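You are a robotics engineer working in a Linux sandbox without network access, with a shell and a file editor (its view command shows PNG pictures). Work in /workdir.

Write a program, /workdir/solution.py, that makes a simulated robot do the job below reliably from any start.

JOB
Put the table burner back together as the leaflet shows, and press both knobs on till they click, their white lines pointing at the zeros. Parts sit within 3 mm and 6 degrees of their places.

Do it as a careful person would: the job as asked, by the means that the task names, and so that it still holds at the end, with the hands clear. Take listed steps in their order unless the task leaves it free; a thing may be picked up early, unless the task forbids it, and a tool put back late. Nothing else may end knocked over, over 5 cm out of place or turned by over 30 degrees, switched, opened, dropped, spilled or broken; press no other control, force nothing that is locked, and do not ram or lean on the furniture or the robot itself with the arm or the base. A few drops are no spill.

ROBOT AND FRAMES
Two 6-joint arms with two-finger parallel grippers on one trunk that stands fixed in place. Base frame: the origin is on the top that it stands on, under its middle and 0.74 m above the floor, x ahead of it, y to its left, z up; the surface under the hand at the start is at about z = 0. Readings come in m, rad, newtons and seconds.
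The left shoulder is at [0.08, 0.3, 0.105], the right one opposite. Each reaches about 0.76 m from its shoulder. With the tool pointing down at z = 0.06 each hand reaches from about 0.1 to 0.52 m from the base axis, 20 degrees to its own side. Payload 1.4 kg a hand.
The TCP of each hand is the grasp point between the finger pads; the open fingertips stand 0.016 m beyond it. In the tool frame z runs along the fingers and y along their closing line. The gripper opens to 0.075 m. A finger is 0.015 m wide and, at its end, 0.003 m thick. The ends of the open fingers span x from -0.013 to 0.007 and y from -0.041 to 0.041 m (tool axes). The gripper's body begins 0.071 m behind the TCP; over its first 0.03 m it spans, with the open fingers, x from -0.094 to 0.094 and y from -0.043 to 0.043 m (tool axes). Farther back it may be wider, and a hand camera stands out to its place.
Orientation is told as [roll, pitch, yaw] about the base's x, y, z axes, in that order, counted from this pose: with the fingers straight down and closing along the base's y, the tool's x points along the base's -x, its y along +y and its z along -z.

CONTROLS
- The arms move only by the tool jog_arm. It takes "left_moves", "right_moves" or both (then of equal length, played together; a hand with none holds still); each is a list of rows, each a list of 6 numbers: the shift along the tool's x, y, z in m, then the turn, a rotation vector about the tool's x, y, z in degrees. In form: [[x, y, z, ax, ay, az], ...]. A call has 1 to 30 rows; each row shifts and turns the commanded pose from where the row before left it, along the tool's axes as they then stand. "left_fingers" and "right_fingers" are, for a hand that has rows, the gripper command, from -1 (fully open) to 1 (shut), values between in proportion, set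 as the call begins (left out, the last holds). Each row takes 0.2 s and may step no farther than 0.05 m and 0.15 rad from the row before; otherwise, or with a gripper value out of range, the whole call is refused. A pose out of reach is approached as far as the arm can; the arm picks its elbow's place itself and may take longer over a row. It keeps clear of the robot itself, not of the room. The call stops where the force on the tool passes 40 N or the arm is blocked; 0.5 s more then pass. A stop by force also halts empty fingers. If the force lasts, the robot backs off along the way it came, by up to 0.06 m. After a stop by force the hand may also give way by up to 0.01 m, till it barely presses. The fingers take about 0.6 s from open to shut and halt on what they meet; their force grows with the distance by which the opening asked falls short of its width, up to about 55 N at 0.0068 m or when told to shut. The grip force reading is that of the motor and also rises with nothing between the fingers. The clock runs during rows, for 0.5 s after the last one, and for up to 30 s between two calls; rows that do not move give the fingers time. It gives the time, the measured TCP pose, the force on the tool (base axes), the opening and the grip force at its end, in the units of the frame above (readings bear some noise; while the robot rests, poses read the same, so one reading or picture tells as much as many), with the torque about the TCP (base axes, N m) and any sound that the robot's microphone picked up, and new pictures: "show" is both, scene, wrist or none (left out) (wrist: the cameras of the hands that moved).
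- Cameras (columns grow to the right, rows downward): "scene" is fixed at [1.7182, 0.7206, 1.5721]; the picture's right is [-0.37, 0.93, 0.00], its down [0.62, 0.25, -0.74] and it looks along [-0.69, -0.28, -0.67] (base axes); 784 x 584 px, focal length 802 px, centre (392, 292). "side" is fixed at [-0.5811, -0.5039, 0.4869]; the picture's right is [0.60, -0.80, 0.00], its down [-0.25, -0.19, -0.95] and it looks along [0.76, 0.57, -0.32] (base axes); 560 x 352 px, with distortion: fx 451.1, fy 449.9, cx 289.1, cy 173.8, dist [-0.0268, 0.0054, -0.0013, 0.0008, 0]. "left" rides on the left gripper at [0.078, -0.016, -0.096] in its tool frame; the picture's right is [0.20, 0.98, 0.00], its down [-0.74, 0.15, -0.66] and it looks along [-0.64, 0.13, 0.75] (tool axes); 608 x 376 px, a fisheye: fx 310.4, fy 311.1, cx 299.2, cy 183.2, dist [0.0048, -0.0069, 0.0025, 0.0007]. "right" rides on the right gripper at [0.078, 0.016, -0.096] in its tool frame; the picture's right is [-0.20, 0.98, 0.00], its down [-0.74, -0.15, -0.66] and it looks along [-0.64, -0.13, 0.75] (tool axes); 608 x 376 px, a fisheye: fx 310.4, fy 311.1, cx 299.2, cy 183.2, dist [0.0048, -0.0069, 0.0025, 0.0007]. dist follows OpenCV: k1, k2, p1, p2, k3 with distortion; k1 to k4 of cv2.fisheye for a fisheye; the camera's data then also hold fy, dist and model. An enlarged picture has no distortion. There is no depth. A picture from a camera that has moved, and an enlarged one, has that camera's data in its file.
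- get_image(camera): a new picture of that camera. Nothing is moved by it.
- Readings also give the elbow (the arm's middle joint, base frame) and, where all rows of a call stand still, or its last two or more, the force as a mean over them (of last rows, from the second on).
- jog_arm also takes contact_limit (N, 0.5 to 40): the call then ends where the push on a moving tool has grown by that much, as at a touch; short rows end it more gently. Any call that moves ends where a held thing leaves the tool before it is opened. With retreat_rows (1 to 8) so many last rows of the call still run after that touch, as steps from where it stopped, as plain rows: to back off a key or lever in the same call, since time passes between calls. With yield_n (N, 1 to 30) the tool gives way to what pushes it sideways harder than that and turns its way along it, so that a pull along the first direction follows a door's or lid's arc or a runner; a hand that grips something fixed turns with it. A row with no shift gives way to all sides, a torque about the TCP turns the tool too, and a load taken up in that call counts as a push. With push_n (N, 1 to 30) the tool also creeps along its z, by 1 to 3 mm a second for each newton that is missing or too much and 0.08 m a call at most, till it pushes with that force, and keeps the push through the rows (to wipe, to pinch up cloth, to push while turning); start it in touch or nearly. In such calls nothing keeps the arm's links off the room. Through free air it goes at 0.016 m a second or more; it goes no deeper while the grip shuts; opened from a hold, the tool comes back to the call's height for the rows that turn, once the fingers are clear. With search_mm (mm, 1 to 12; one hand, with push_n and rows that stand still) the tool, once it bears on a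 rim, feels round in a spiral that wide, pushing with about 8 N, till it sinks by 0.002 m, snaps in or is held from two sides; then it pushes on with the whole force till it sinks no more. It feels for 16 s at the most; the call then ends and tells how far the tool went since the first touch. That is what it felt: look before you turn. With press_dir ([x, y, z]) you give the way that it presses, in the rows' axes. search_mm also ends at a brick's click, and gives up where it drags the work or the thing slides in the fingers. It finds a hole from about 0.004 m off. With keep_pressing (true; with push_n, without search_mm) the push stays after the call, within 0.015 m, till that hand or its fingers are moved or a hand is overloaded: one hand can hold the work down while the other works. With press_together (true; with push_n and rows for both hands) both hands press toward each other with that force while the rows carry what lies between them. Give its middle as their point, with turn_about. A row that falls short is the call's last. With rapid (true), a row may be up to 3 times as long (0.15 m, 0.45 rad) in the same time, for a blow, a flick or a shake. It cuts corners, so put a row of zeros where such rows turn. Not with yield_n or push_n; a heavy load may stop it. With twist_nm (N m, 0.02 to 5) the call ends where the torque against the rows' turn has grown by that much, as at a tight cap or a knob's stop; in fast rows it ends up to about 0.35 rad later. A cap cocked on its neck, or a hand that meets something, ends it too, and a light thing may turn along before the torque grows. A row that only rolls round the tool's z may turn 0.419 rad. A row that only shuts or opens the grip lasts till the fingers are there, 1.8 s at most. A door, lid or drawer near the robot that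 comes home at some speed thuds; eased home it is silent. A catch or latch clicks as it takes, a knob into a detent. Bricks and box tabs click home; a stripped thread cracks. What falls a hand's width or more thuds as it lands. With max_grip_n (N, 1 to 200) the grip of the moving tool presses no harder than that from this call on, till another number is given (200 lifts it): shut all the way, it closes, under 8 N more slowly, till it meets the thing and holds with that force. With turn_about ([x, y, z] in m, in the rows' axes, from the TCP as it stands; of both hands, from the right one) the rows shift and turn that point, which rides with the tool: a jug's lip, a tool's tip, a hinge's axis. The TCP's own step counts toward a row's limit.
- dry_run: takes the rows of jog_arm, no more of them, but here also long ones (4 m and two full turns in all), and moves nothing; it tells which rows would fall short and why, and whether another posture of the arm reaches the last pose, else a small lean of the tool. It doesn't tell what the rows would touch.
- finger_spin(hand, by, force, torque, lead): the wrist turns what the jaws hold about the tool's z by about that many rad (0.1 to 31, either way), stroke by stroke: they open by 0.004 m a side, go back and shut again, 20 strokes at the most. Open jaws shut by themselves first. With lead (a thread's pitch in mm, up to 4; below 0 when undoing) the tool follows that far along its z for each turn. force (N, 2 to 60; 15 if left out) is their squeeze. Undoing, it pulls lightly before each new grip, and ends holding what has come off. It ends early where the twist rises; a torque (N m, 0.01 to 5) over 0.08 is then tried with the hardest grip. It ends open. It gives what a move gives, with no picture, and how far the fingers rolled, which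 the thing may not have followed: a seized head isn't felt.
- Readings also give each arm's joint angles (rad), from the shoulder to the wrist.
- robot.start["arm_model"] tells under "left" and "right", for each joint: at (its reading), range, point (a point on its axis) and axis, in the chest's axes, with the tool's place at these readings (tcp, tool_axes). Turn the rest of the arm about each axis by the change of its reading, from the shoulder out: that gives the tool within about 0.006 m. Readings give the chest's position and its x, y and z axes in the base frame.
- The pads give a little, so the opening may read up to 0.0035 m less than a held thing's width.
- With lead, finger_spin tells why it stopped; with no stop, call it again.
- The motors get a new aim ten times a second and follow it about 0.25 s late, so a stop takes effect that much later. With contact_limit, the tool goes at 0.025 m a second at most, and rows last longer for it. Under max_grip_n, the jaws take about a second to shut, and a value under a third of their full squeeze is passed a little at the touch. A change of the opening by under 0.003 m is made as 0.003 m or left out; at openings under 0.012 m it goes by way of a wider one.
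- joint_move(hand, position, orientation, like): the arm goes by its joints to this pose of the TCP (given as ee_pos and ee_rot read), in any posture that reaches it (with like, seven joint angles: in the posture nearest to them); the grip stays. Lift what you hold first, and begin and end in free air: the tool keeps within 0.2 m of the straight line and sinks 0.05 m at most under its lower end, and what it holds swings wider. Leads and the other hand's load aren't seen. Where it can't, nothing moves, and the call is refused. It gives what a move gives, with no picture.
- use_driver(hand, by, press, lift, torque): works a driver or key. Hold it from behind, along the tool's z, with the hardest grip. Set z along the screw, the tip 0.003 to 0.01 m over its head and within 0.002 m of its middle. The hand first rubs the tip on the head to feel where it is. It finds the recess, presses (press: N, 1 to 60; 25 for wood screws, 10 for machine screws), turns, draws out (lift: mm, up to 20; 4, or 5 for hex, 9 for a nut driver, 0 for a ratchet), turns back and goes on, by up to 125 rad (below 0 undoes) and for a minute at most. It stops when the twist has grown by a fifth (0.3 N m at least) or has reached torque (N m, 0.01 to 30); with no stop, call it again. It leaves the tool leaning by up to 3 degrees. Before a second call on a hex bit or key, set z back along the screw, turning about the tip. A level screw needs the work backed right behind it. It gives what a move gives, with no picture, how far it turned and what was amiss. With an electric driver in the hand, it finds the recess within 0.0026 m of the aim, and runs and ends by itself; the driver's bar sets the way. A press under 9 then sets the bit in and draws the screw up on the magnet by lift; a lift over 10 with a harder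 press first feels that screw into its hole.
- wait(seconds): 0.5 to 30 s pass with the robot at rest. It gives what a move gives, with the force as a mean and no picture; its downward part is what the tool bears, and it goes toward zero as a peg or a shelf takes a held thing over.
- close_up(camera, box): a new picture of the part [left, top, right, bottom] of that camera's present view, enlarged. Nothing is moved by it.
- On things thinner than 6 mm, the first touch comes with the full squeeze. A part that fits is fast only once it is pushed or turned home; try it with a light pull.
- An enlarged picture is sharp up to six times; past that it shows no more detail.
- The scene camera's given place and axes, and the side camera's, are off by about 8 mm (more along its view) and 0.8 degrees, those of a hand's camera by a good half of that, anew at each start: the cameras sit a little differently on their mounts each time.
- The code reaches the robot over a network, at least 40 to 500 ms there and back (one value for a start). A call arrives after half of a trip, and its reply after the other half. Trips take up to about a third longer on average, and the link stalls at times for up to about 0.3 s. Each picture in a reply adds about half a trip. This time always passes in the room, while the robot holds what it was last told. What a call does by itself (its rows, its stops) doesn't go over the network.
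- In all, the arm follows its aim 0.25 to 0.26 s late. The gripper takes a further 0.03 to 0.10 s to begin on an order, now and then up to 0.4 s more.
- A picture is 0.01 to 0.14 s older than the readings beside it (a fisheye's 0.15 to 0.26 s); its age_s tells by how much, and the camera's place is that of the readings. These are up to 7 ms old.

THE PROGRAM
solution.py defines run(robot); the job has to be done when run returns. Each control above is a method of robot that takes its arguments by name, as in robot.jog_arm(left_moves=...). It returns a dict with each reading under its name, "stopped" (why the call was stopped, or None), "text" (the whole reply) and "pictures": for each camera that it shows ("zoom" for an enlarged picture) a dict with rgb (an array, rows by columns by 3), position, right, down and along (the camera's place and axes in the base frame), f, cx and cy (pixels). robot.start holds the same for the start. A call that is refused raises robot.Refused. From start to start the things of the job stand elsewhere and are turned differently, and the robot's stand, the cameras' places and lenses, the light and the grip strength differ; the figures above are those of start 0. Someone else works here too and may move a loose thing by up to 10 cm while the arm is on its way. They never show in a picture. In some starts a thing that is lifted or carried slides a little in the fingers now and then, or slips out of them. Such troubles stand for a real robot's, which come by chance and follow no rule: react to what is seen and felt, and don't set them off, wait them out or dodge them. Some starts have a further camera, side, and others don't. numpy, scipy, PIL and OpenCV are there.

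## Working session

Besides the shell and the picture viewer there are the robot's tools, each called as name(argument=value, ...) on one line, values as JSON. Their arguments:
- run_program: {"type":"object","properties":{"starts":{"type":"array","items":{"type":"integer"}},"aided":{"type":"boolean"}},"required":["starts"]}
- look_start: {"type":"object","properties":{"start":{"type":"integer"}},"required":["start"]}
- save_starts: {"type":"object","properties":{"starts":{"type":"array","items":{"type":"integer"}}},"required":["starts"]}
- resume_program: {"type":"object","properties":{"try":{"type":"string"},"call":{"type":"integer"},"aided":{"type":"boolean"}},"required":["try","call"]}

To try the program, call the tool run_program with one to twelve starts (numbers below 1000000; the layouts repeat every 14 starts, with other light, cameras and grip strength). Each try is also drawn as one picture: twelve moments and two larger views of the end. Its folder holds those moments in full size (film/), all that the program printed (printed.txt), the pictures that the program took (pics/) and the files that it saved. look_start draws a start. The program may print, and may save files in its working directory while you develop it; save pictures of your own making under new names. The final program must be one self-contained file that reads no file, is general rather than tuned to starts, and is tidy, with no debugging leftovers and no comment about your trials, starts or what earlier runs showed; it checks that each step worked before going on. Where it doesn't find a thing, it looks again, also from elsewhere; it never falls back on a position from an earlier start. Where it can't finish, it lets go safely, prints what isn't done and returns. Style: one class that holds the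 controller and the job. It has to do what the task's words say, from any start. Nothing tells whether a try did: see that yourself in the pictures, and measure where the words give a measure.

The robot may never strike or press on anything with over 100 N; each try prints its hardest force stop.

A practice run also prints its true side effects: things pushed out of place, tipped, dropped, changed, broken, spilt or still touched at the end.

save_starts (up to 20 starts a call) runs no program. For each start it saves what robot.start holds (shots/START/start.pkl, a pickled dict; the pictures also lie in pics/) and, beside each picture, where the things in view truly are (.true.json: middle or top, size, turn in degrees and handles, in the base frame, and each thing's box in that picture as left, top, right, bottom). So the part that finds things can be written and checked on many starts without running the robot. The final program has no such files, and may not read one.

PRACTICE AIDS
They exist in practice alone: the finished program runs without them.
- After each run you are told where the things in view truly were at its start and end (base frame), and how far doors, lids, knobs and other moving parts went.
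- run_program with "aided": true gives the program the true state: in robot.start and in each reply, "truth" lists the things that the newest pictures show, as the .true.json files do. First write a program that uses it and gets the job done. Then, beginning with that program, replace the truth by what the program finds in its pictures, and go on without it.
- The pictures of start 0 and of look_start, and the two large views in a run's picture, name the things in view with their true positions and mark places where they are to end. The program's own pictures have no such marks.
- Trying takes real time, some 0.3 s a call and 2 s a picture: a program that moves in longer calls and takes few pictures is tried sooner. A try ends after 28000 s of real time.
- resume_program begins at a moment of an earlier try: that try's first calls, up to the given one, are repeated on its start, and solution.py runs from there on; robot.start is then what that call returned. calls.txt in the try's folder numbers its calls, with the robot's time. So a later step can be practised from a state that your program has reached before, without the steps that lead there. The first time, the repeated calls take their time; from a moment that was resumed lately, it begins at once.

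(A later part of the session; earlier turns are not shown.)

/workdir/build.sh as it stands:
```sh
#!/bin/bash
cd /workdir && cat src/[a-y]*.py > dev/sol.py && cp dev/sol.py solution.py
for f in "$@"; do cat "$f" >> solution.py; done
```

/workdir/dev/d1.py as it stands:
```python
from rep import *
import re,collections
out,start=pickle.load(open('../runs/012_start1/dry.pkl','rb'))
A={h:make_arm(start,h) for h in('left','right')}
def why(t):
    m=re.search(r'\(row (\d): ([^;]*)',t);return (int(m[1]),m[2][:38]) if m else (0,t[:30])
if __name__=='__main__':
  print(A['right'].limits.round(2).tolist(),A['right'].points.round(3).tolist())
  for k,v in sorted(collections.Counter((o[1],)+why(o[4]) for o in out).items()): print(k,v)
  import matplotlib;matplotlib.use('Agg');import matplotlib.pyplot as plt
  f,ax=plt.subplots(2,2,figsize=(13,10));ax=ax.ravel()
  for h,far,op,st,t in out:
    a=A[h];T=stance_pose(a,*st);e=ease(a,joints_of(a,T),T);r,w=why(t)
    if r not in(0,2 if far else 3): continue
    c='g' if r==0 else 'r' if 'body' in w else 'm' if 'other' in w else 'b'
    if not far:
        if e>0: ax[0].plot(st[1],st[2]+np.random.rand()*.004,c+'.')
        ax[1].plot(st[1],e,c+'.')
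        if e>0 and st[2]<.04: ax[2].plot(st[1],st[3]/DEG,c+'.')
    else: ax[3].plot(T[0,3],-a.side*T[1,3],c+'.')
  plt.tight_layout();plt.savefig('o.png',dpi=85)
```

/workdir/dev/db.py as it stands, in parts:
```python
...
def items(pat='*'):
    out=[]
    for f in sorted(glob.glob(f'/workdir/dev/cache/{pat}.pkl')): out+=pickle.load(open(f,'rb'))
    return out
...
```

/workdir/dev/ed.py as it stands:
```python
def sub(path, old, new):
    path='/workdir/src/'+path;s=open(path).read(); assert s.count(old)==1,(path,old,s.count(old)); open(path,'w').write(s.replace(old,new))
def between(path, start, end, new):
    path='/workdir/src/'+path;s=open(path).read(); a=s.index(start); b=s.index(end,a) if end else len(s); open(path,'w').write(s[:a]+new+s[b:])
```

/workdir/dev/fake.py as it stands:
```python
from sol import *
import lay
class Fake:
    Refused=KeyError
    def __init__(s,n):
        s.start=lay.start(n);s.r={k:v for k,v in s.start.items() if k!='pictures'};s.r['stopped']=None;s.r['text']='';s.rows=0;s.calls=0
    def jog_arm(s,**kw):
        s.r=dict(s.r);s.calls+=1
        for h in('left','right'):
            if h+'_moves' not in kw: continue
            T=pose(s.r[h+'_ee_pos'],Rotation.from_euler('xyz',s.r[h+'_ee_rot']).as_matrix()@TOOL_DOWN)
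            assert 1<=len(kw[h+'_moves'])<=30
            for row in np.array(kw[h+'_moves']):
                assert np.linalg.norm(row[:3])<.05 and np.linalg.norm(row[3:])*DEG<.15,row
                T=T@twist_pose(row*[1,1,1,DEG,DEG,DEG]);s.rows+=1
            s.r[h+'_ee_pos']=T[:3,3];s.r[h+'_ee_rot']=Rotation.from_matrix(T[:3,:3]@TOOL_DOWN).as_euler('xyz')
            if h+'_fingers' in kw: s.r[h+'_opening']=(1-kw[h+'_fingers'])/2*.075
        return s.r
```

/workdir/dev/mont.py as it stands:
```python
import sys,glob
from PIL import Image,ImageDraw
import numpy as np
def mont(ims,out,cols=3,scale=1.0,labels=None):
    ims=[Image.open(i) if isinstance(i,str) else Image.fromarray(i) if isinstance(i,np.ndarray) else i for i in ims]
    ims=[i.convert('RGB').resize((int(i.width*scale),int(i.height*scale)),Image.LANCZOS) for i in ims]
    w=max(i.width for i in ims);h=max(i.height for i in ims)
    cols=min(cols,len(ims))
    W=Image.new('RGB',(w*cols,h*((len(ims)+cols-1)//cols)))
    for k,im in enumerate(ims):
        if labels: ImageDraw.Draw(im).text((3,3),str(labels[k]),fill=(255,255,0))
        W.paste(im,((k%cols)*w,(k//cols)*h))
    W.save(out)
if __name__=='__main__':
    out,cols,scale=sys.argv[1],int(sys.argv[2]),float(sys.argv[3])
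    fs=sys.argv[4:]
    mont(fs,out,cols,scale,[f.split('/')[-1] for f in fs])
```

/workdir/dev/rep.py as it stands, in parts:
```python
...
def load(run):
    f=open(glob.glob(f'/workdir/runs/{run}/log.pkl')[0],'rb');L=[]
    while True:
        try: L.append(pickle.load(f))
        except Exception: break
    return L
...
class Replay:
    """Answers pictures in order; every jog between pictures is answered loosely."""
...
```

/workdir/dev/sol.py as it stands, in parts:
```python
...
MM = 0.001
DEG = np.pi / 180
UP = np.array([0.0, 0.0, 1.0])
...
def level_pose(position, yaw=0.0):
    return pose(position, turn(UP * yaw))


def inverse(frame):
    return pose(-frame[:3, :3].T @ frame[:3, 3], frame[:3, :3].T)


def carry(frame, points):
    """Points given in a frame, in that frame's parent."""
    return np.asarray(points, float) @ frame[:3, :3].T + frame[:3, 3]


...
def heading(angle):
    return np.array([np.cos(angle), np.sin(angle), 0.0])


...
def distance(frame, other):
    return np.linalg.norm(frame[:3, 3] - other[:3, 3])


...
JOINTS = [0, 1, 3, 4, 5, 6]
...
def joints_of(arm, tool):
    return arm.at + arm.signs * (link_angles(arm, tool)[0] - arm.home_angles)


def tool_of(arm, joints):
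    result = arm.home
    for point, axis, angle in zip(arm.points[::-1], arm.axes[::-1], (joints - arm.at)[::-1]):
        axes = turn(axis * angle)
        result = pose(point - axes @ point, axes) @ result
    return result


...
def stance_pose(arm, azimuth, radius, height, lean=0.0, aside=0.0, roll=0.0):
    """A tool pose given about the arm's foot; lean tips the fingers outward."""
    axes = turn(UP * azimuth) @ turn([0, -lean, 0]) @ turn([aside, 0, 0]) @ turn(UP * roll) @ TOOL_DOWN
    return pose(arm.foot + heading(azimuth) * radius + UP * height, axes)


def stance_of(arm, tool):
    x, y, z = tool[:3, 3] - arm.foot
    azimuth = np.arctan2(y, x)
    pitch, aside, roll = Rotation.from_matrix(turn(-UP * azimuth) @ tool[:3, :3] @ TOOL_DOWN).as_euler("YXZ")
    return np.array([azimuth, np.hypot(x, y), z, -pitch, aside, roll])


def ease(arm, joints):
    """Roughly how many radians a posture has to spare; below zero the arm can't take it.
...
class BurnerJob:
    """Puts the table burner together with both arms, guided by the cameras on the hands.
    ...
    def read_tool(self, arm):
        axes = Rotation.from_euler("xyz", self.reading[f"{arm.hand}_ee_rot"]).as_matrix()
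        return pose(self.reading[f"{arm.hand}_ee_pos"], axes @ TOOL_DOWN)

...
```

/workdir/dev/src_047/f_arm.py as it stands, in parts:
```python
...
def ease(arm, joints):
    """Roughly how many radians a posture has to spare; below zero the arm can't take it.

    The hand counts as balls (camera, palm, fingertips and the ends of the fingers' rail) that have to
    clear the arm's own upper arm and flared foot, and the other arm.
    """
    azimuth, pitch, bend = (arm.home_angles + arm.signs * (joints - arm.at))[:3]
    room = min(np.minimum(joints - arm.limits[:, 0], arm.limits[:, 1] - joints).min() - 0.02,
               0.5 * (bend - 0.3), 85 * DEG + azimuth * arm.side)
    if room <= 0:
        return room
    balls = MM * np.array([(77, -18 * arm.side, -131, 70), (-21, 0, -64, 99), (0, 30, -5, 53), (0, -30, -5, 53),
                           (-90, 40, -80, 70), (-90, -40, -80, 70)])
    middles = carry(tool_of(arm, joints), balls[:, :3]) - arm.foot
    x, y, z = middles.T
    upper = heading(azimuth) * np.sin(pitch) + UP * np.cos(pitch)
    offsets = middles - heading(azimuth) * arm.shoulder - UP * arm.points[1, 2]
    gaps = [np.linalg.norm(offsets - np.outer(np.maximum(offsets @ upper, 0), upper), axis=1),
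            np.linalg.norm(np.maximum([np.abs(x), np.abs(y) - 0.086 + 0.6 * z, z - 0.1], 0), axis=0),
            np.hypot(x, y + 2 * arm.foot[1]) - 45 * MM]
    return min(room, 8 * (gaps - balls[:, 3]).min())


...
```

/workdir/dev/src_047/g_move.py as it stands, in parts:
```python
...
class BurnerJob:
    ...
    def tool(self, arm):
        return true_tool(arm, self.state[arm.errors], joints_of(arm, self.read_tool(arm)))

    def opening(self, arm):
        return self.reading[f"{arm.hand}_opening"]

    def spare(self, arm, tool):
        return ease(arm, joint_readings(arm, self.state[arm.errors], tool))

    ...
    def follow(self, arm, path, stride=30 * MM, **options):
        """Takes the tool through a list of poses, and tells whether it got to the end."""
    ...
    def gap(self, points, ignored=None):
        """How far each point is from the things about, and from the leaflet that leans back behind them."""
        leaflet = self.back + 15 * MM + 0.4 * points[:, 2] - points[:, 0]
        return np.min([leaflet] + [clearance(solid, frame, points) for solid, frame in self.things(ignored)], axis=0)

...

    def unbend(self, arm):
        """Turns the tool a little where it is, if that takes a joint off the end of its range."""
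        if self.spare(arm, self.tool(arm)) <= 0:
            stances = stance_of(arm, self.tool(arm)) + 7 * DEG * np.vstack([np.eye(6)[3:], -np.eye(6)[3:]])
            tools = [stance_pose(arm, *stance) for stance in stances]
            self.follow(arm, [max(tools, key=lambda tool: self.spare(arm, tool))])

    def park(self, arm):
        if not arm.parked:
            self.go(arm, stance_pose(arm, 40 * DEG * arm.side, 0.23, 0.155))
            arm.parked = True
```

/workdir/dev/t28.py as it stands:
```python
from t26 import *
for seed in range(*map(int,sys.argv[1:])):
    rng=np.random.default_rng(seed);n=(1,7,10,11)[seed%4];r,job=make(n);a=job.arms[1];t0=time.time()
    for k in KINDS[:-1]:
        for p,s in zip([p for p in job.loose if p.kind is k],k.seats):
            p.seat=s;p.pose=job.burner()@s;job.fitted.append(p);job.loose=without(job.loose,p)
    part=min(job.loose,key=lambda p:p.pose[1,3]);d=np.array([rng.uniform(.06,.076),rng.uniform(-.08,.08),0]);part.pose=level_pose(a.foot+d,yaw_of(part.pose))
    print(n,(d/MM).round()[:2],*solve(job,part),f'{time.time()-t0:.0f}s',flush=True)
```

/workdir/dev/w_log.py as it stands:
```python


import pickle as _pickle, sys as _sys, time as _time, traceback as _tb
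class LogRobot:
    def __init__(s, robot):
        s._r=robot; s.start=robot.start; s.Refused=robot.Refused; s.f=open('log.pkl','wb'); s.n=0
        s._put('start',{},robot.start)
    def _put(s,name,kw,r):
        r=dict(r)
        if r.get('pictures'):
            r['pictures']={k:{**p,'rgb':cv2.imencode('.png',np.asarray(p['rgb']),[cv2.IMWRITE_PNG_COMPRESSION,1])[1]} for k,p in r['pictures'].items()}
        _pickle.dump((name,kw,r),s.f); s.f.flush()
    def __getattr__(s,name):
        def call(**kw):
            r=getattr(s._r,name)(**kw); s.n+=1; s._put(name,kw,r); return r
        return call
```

```bash
cd /workdir/dev; export OMP_NUM_THREADS=1 OPENBLAS_NUM_THREADS=1; cat > t29.py <<'EOF'
import sys
from rep import *
run,lo,hi=sys.argv[1],int(sys.argv[2]),int(sys.argv[3])
L=load(run);job=BurnerJob(Replay(L))
for i in range(lo,hi):
    name,kw,r=L[i]
    if name!='jog_arm': continue
    arm=job.arms['right_moves' in kw];h=arm.hand;job.reading=r
    odd=[f'{k}: {v}' for k,v in r.items() if not any(k.startswith(p) for p in('left_','right_','chest','time','text','pictures','truth','stopped','head','stops so','left joints','right joints'))]
    t=job.read_tool(arm)
    print(i,h[0],len(kw[h+'_moves']),(stance_of(arm,t)/[DEG,MM,MM,DEG,DEG,DEG]).round().astype(int),'q',np.array(r[h+'_joint angles'])[JOINTS],'ease %.3f'%ease(arm,joints_of(arm,t)),'F',r[h+'_contact_force'],(r['stopped'] or '')[:150],str(odd)[:330] if odd else '')
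EOF
python t29.py 047_start7 107 123; echo; python t29.py 047_start1 115 132; echo;  python t29.py 047_start4 163 178
```

```text
107 l 2 [ 12 140  30   8 -28 103] q [-1.01 -0.19  2.58  1.02  1.14  0.9 ] ease 0.124 F [0.6, -0.4, 0.2]  
108 l 6 [ 12 140 102   9 -28 104] q [-1.01 -0.33  2.37  1.38  1.14  0.91] ease 0.139 F [-0.3, -0.3, -2.4]  
109 l 9 [  4  97 100 -15 -24  53] q [-0.63 -0.16  2.26  1.49  1.35  0.37] ease 0.028 F [-1.0, -1.4, -0.8]  
110 l 3 [  3  96  92 -15 -24  53] q [-0.63 -0.15  2.29  1.45  1.35  0.37] ease 0.027 F [-0.1, 0.9, 0.2]  
112 l 5 [  4  85  39 -15 -24  53] q [-0.67 -0.08  2.47  1.21  1.37  0.35] ease 0.019 F [1.0, -0.5, 0.1]  
113 l 5 [  3  85  38 -15 -25  55] q [-0.67 -0.07  2.47  1.21  1.36  0.34] ease 0.013 F [-1.2, -0.3, -0.4] stopped in row 3 (left hand): the force on the tool changed by as much as was asked; the commanded pose now lies on the row's line, as far along as th 
114 l 2 [  4  85  38 -15 -24  54] q [-0.67 -0.08  2.47  1.21  1.37  0.35] ease 0.016 F [-0.2, 0.0, -0.4]  
115 l 4 [  4  85  51 -15 -24  54] q [-0.67 -0.11  2.44  1.27  1.37  0.35] ease 0.000 F [0.5, 0.3, -0.8]  ["left hand out of reach, approached as far as the arm can: row 2 (row 2: the arm would meet the robot's body; short by 0.003 m and 0.0 rad)"]
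116 l 4 [  3  86  55 -18 -24  54] q [-0.65 -0.09  2.41  1.3   1.38  0.38] ease 0.016 F [-1.7, -0.3, 0.4]  ["left hand out of reach, approached as far as the arm can: row 2 (row 2: the arm would meet the robot's body; short by 0.012 m and 0.0 rad)"]
117 l 3 [  3  86  55 -18 -24  54] q [-0.65 -0.09  2.41  1.3   1.38  0.38] ease 0.016 F [-0.8, -1.2, 0.0]  ["left hand out of reach, approached as far as the arm can: row 1 (row 1: the arm would meet the robot's body; short by 0.011 m and 0.0 rad)"]
118 l 3 [  3  85  57 -18 -24  54] q [-0.65 -0.09  2.41  1.31  1.38  0.38] ease 0.012 F [-0.1, 0.2, -0.6]  ["left hand out of reach, approached as far as the arm can: row 1 (row 1: the arm would meet the robot's body; short by 0.01 m and 0.0 rad)"]
119 l 3 [  3  85  57 -18 -24  54] q [-0.65 -0.09  2.41  1.31  1.38  0.38] ease 0.013 F [-0.5, 0.3, -0.9]  ["left hand out of reach, approached as far as the arm can: row 1 (row 1: the arm would meet the robot's body; short by 0.01 m and 0.0 rad)"]
120 l 3 [  3  85  57 -18 -24  54] q [-0.65 -0.09  2.41  1.31  1.38  0.38] ease 0.013 F [0.2, 1.0, -1.2]  ["left hand out of reach, approached as far as the arm can: row 1 (row 1: the arm would meet the robot's body; short by 0.01 m and 0.0 rad)"]
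121 l 3 [  3  85  57 -18 -24  54] q [-0.65 -0.09  2.41  1.31  1.38  0.38] ease 0.013 F [0.6, 0.5, -0.7]  ["left hand out of reach, approached as far as the arm can: row 1 (row 1: the arm would meet the robot's body; short by 0.01 m and 0.0 rad)"]
122 l 3 [  3  85  57 -18 -24  54] q [-0.65 -0.09  2.41  1.31  1.38  0.38] ease 0.013 F [-0.4, 0.0, 0.4]  ["left hand out of reach, approached as far as the arm can: row 1 (row 1: the arm would meet the robot's body; short by 0.01 m and 0.0 rad)"]

115 l 2 [  5  83  49 -29 -39  45] q [-0.76  0.24  2.36  1.33  1.3   0.18] ease 0.041 F [-0.3, 0.5, -1.5]  
116 l 4 [  5  84  73 -28 -39  45] q [-0.76  0.17  2.32  1.44  1.3   0.18] ease 0.015 F [-0.4, 0.6, -1.0]  
117 l 6 [  6 107 112  -4 -37  45] q [-0.82 -0.13  2.25  1.51  1.14 -0.01] ease 0.003 F [1.9, 0.3, -1.0]  
118 l 3 [ -1  91 111 -11 -27  37] q [-0.56 -0.21  2.25  1.52  1.29  0.06] ease -0.002 F [-0.8, -1.7, -2.2]  
119 l 4 [ -1  90 107 -14 -27  37] q [-0.55 -0.18  2.25  1.51  1.3   0.07] ease 0.004 F [-0.9, -0.6, 0.3]  ["left hand out of reach, approached as far as the arm can: row 2 (row 2: the arm would meet the robot's body; short by 0.006 m and 0.122 rad)"]
120 l 1 [  0  90 108 -11 -26  37] q [-0.57 -0.22  2.26  1.5   1.29  0.05] ease 0.011 F [1.5, 0.0, -0.3]  
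121 l 4 [ -1  91 109 -12 -27  38] q [-0.56 -0.2   2.26  1.51  1.28  0.06] ease 0.005 F [-0.7, -0.9, -0.5]  
122 l 4 [ -1  90 106 -16 -27  36] q [-0.53 -0.14  2.25  1.51  1.31  0.09] ease 0.003 F [-1.5, -0.9, 0.6]  ["left hand out of reach, approached as far as the arm can: row 2 (row 2: the arm would meet the robot's body; short by 0.003 m and 0.07 rad)"]
123 l 1 [  0  91 107 -13 -26  36] q [-0.55 -0.18  2.25  1.51  1.3   0.07] ease 0.007 F [0.4, -1.1, -0.6]  
124 l 4 [  0  91 108 -13 -26  36] q [-0.55 -0.19  2.25  1.51  1.29  0.07] ease 0.006 F [1.5, 0.2, 0.9]  
125 l 4 [  0  91 108 -13 -26  36] q [-0.56 -0.19  2.25  1.51  1.29  0.07] ease 0.007 F [0.8, -0.1, 0.4]  ["left hand out of reach, approached as far as the arm can: row 2 (row 2: the arm would meet the robot's body; short by 0.007 m and 0.14 rad)"]
126 l 4 [ -1  90 109 -10 -26  37] q [-0.57 -0.22  2.26  1.51  1.28  0.04] ease 0.007 F [0.5, -0.5, 0.1]  
127 l 4 [ -1  90 109 -11 -27  37] q [-0.57 -0.21  2.26  1.51  1.28  0.04] ease 0.006 F [-0.7, -0.7, 0.4]  ["left hand out of reach, approached as far as the arm can: row 2 (row 2: the arm would meet the robot's body; short by 0.007 m and 0.14 rad)"]
128 l 4 [ -1  91 108 -12 -27  37] q [-0.56 -0.19  2.25  1.51  1.29  0.06] ease 0.006 F [-0.8, -0.2, -0.3]  
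129 l 4 [ -1  91 108 -12 -27  37] q [-0.56 -0.19  2.25  1.51  1.29  0.06] ease 0.006 F [-0.1, 0.1, -0.4]  ["left hand out of reach, approached as far as the arm can: row 2 (row 2: the arm would meet the robot's body; short by 0.006 m and 0.14 rad)"]
130 l 4 [  0  91 107 -11 -26  37] q [-0.56 -0.21  2.26  1.5   1.29  0.05] ease 0.014 F [-1.2, 0.0, -0.1]  
131 l 4 [ -1  92 108 -12 -27  38] q [-0.55 -0.19  2.25  1.51  1.29  0.07] ease 0.009 F [-1.2, -0.3, -0.7]  ["left hand out of reach, approached as far as the arm can: row 2 (row 2: the arm would meet the robot's body; short by 0.005 m and 0.122 rad)"]

164 l 28 [-15  91  95 -24 -17  36] q [-0.11 -0.09  2.24  1.49  1.44  0.27] ease 0.032 F [1.1, -0.4, -0.3]  
165 l 3 [-16  91  86 -24 -18  37] q [-0.11 -0.08  2.27  1.45  1.44  0.28] ease 0.047 F [0.0, -1.0, 1.5]  
167 l 4 [-15  79  52 -24 -18  38] q [-0.17 -0.05  2.4   1.29  1.45  0.28] ease 0.024 F [-0.2, -0.9, 1.0]  
169 l 1 [-15  79  45 -23 -18  37] q [-0.16 -0.04  2.42  1.26  1.45  0.27] ease 0.028 F [-1.5, -1.0, 0.1]  
170 l 6 [-16  79  23 -23 -18  38] q [-0.16  0.02  2.47  1.15  1.44  0.27] ease 0.042 F [0.4, 0.5, -1.2] stopped in row 6 (left hand): the force on the tool changed by as much as was asked; the commanded pose now lies on the row's line, as far along as th 
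171 l 1 [-16  79  23 -23 -19  38] q [-0.16  0.02  2.47  1.15  1.44  0.26] ease 0.043 F [-1.2, 1.1, 0.7] stopped in row 1 (left hand): the force on the tool changed by as much as was asked; the commanded pose now lies on the row's line, as far along as th 
172 l 3 [-15  80  51 -24 -18  37] q [-0.16 -0.06  2.4   1.29  1.45  0.27] ease 0.029 F [0.6, -0.2, -0.3]  
173 l 4 [-15  79  65 -24 -18  37] q [-0.16 -0.09  2.37  1.35  1.45  0.27] ease 0.025 F [0.6, 0.4, -0.3]  ["left hand out of reach, approached as far as the arm can: row 2 (row 2: the arm would meet the robot's body; short by 0.006 m and 0.0 rad)"]
174 l 3 [-15  80  65 -23 -17  37] q [-0.16 -0.09  2.36  1.36  1.45  0.27] ease 0.028 F [1.0, 0.5, -1.1]  ["left hand out of reach, approached as far as the arm can: row 1 (row 1: the arm would meet the robot's body; short by 0.005 m and 0.0 rad)"]
175 l 3 [-15  80  65 -23 -17  37] q [-0.16 -0.09  2.36  1.36  1.45  0.27] ease 0.028 F [-0.3, 0.3, -0.7]  ["left hand out of reach, approached as far as the arm can: row 1 (row 1: the arm would meet the robot's body; short by 0.005 m and 0.0 rad)"]
176 l 3 [-14  80  65 -23 -17  37] q [-0.16 -0.09  2.36  1.36  1.45  0.27] ease 0.029 F [-0.1, 0.5, 0.5]  ["left hand out of reach, approached as far as the arm can: row 1 (row 1: the arm would meet the robot's body; short by 0.006 m and 0.0 rad)"]
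177 l 3 [-14  80  65 -23 -17  37] q [-0.16 -0.09  2.36  1.36  1.45  0.27] ease 0.029 F [0.6, 0.0, -1.4]  ["left hand out of reach, approached as far as the arm can: row 1 (row 1: the arm would meet the robot's body; short by 0.006 m and 0.0 rad)"]
```

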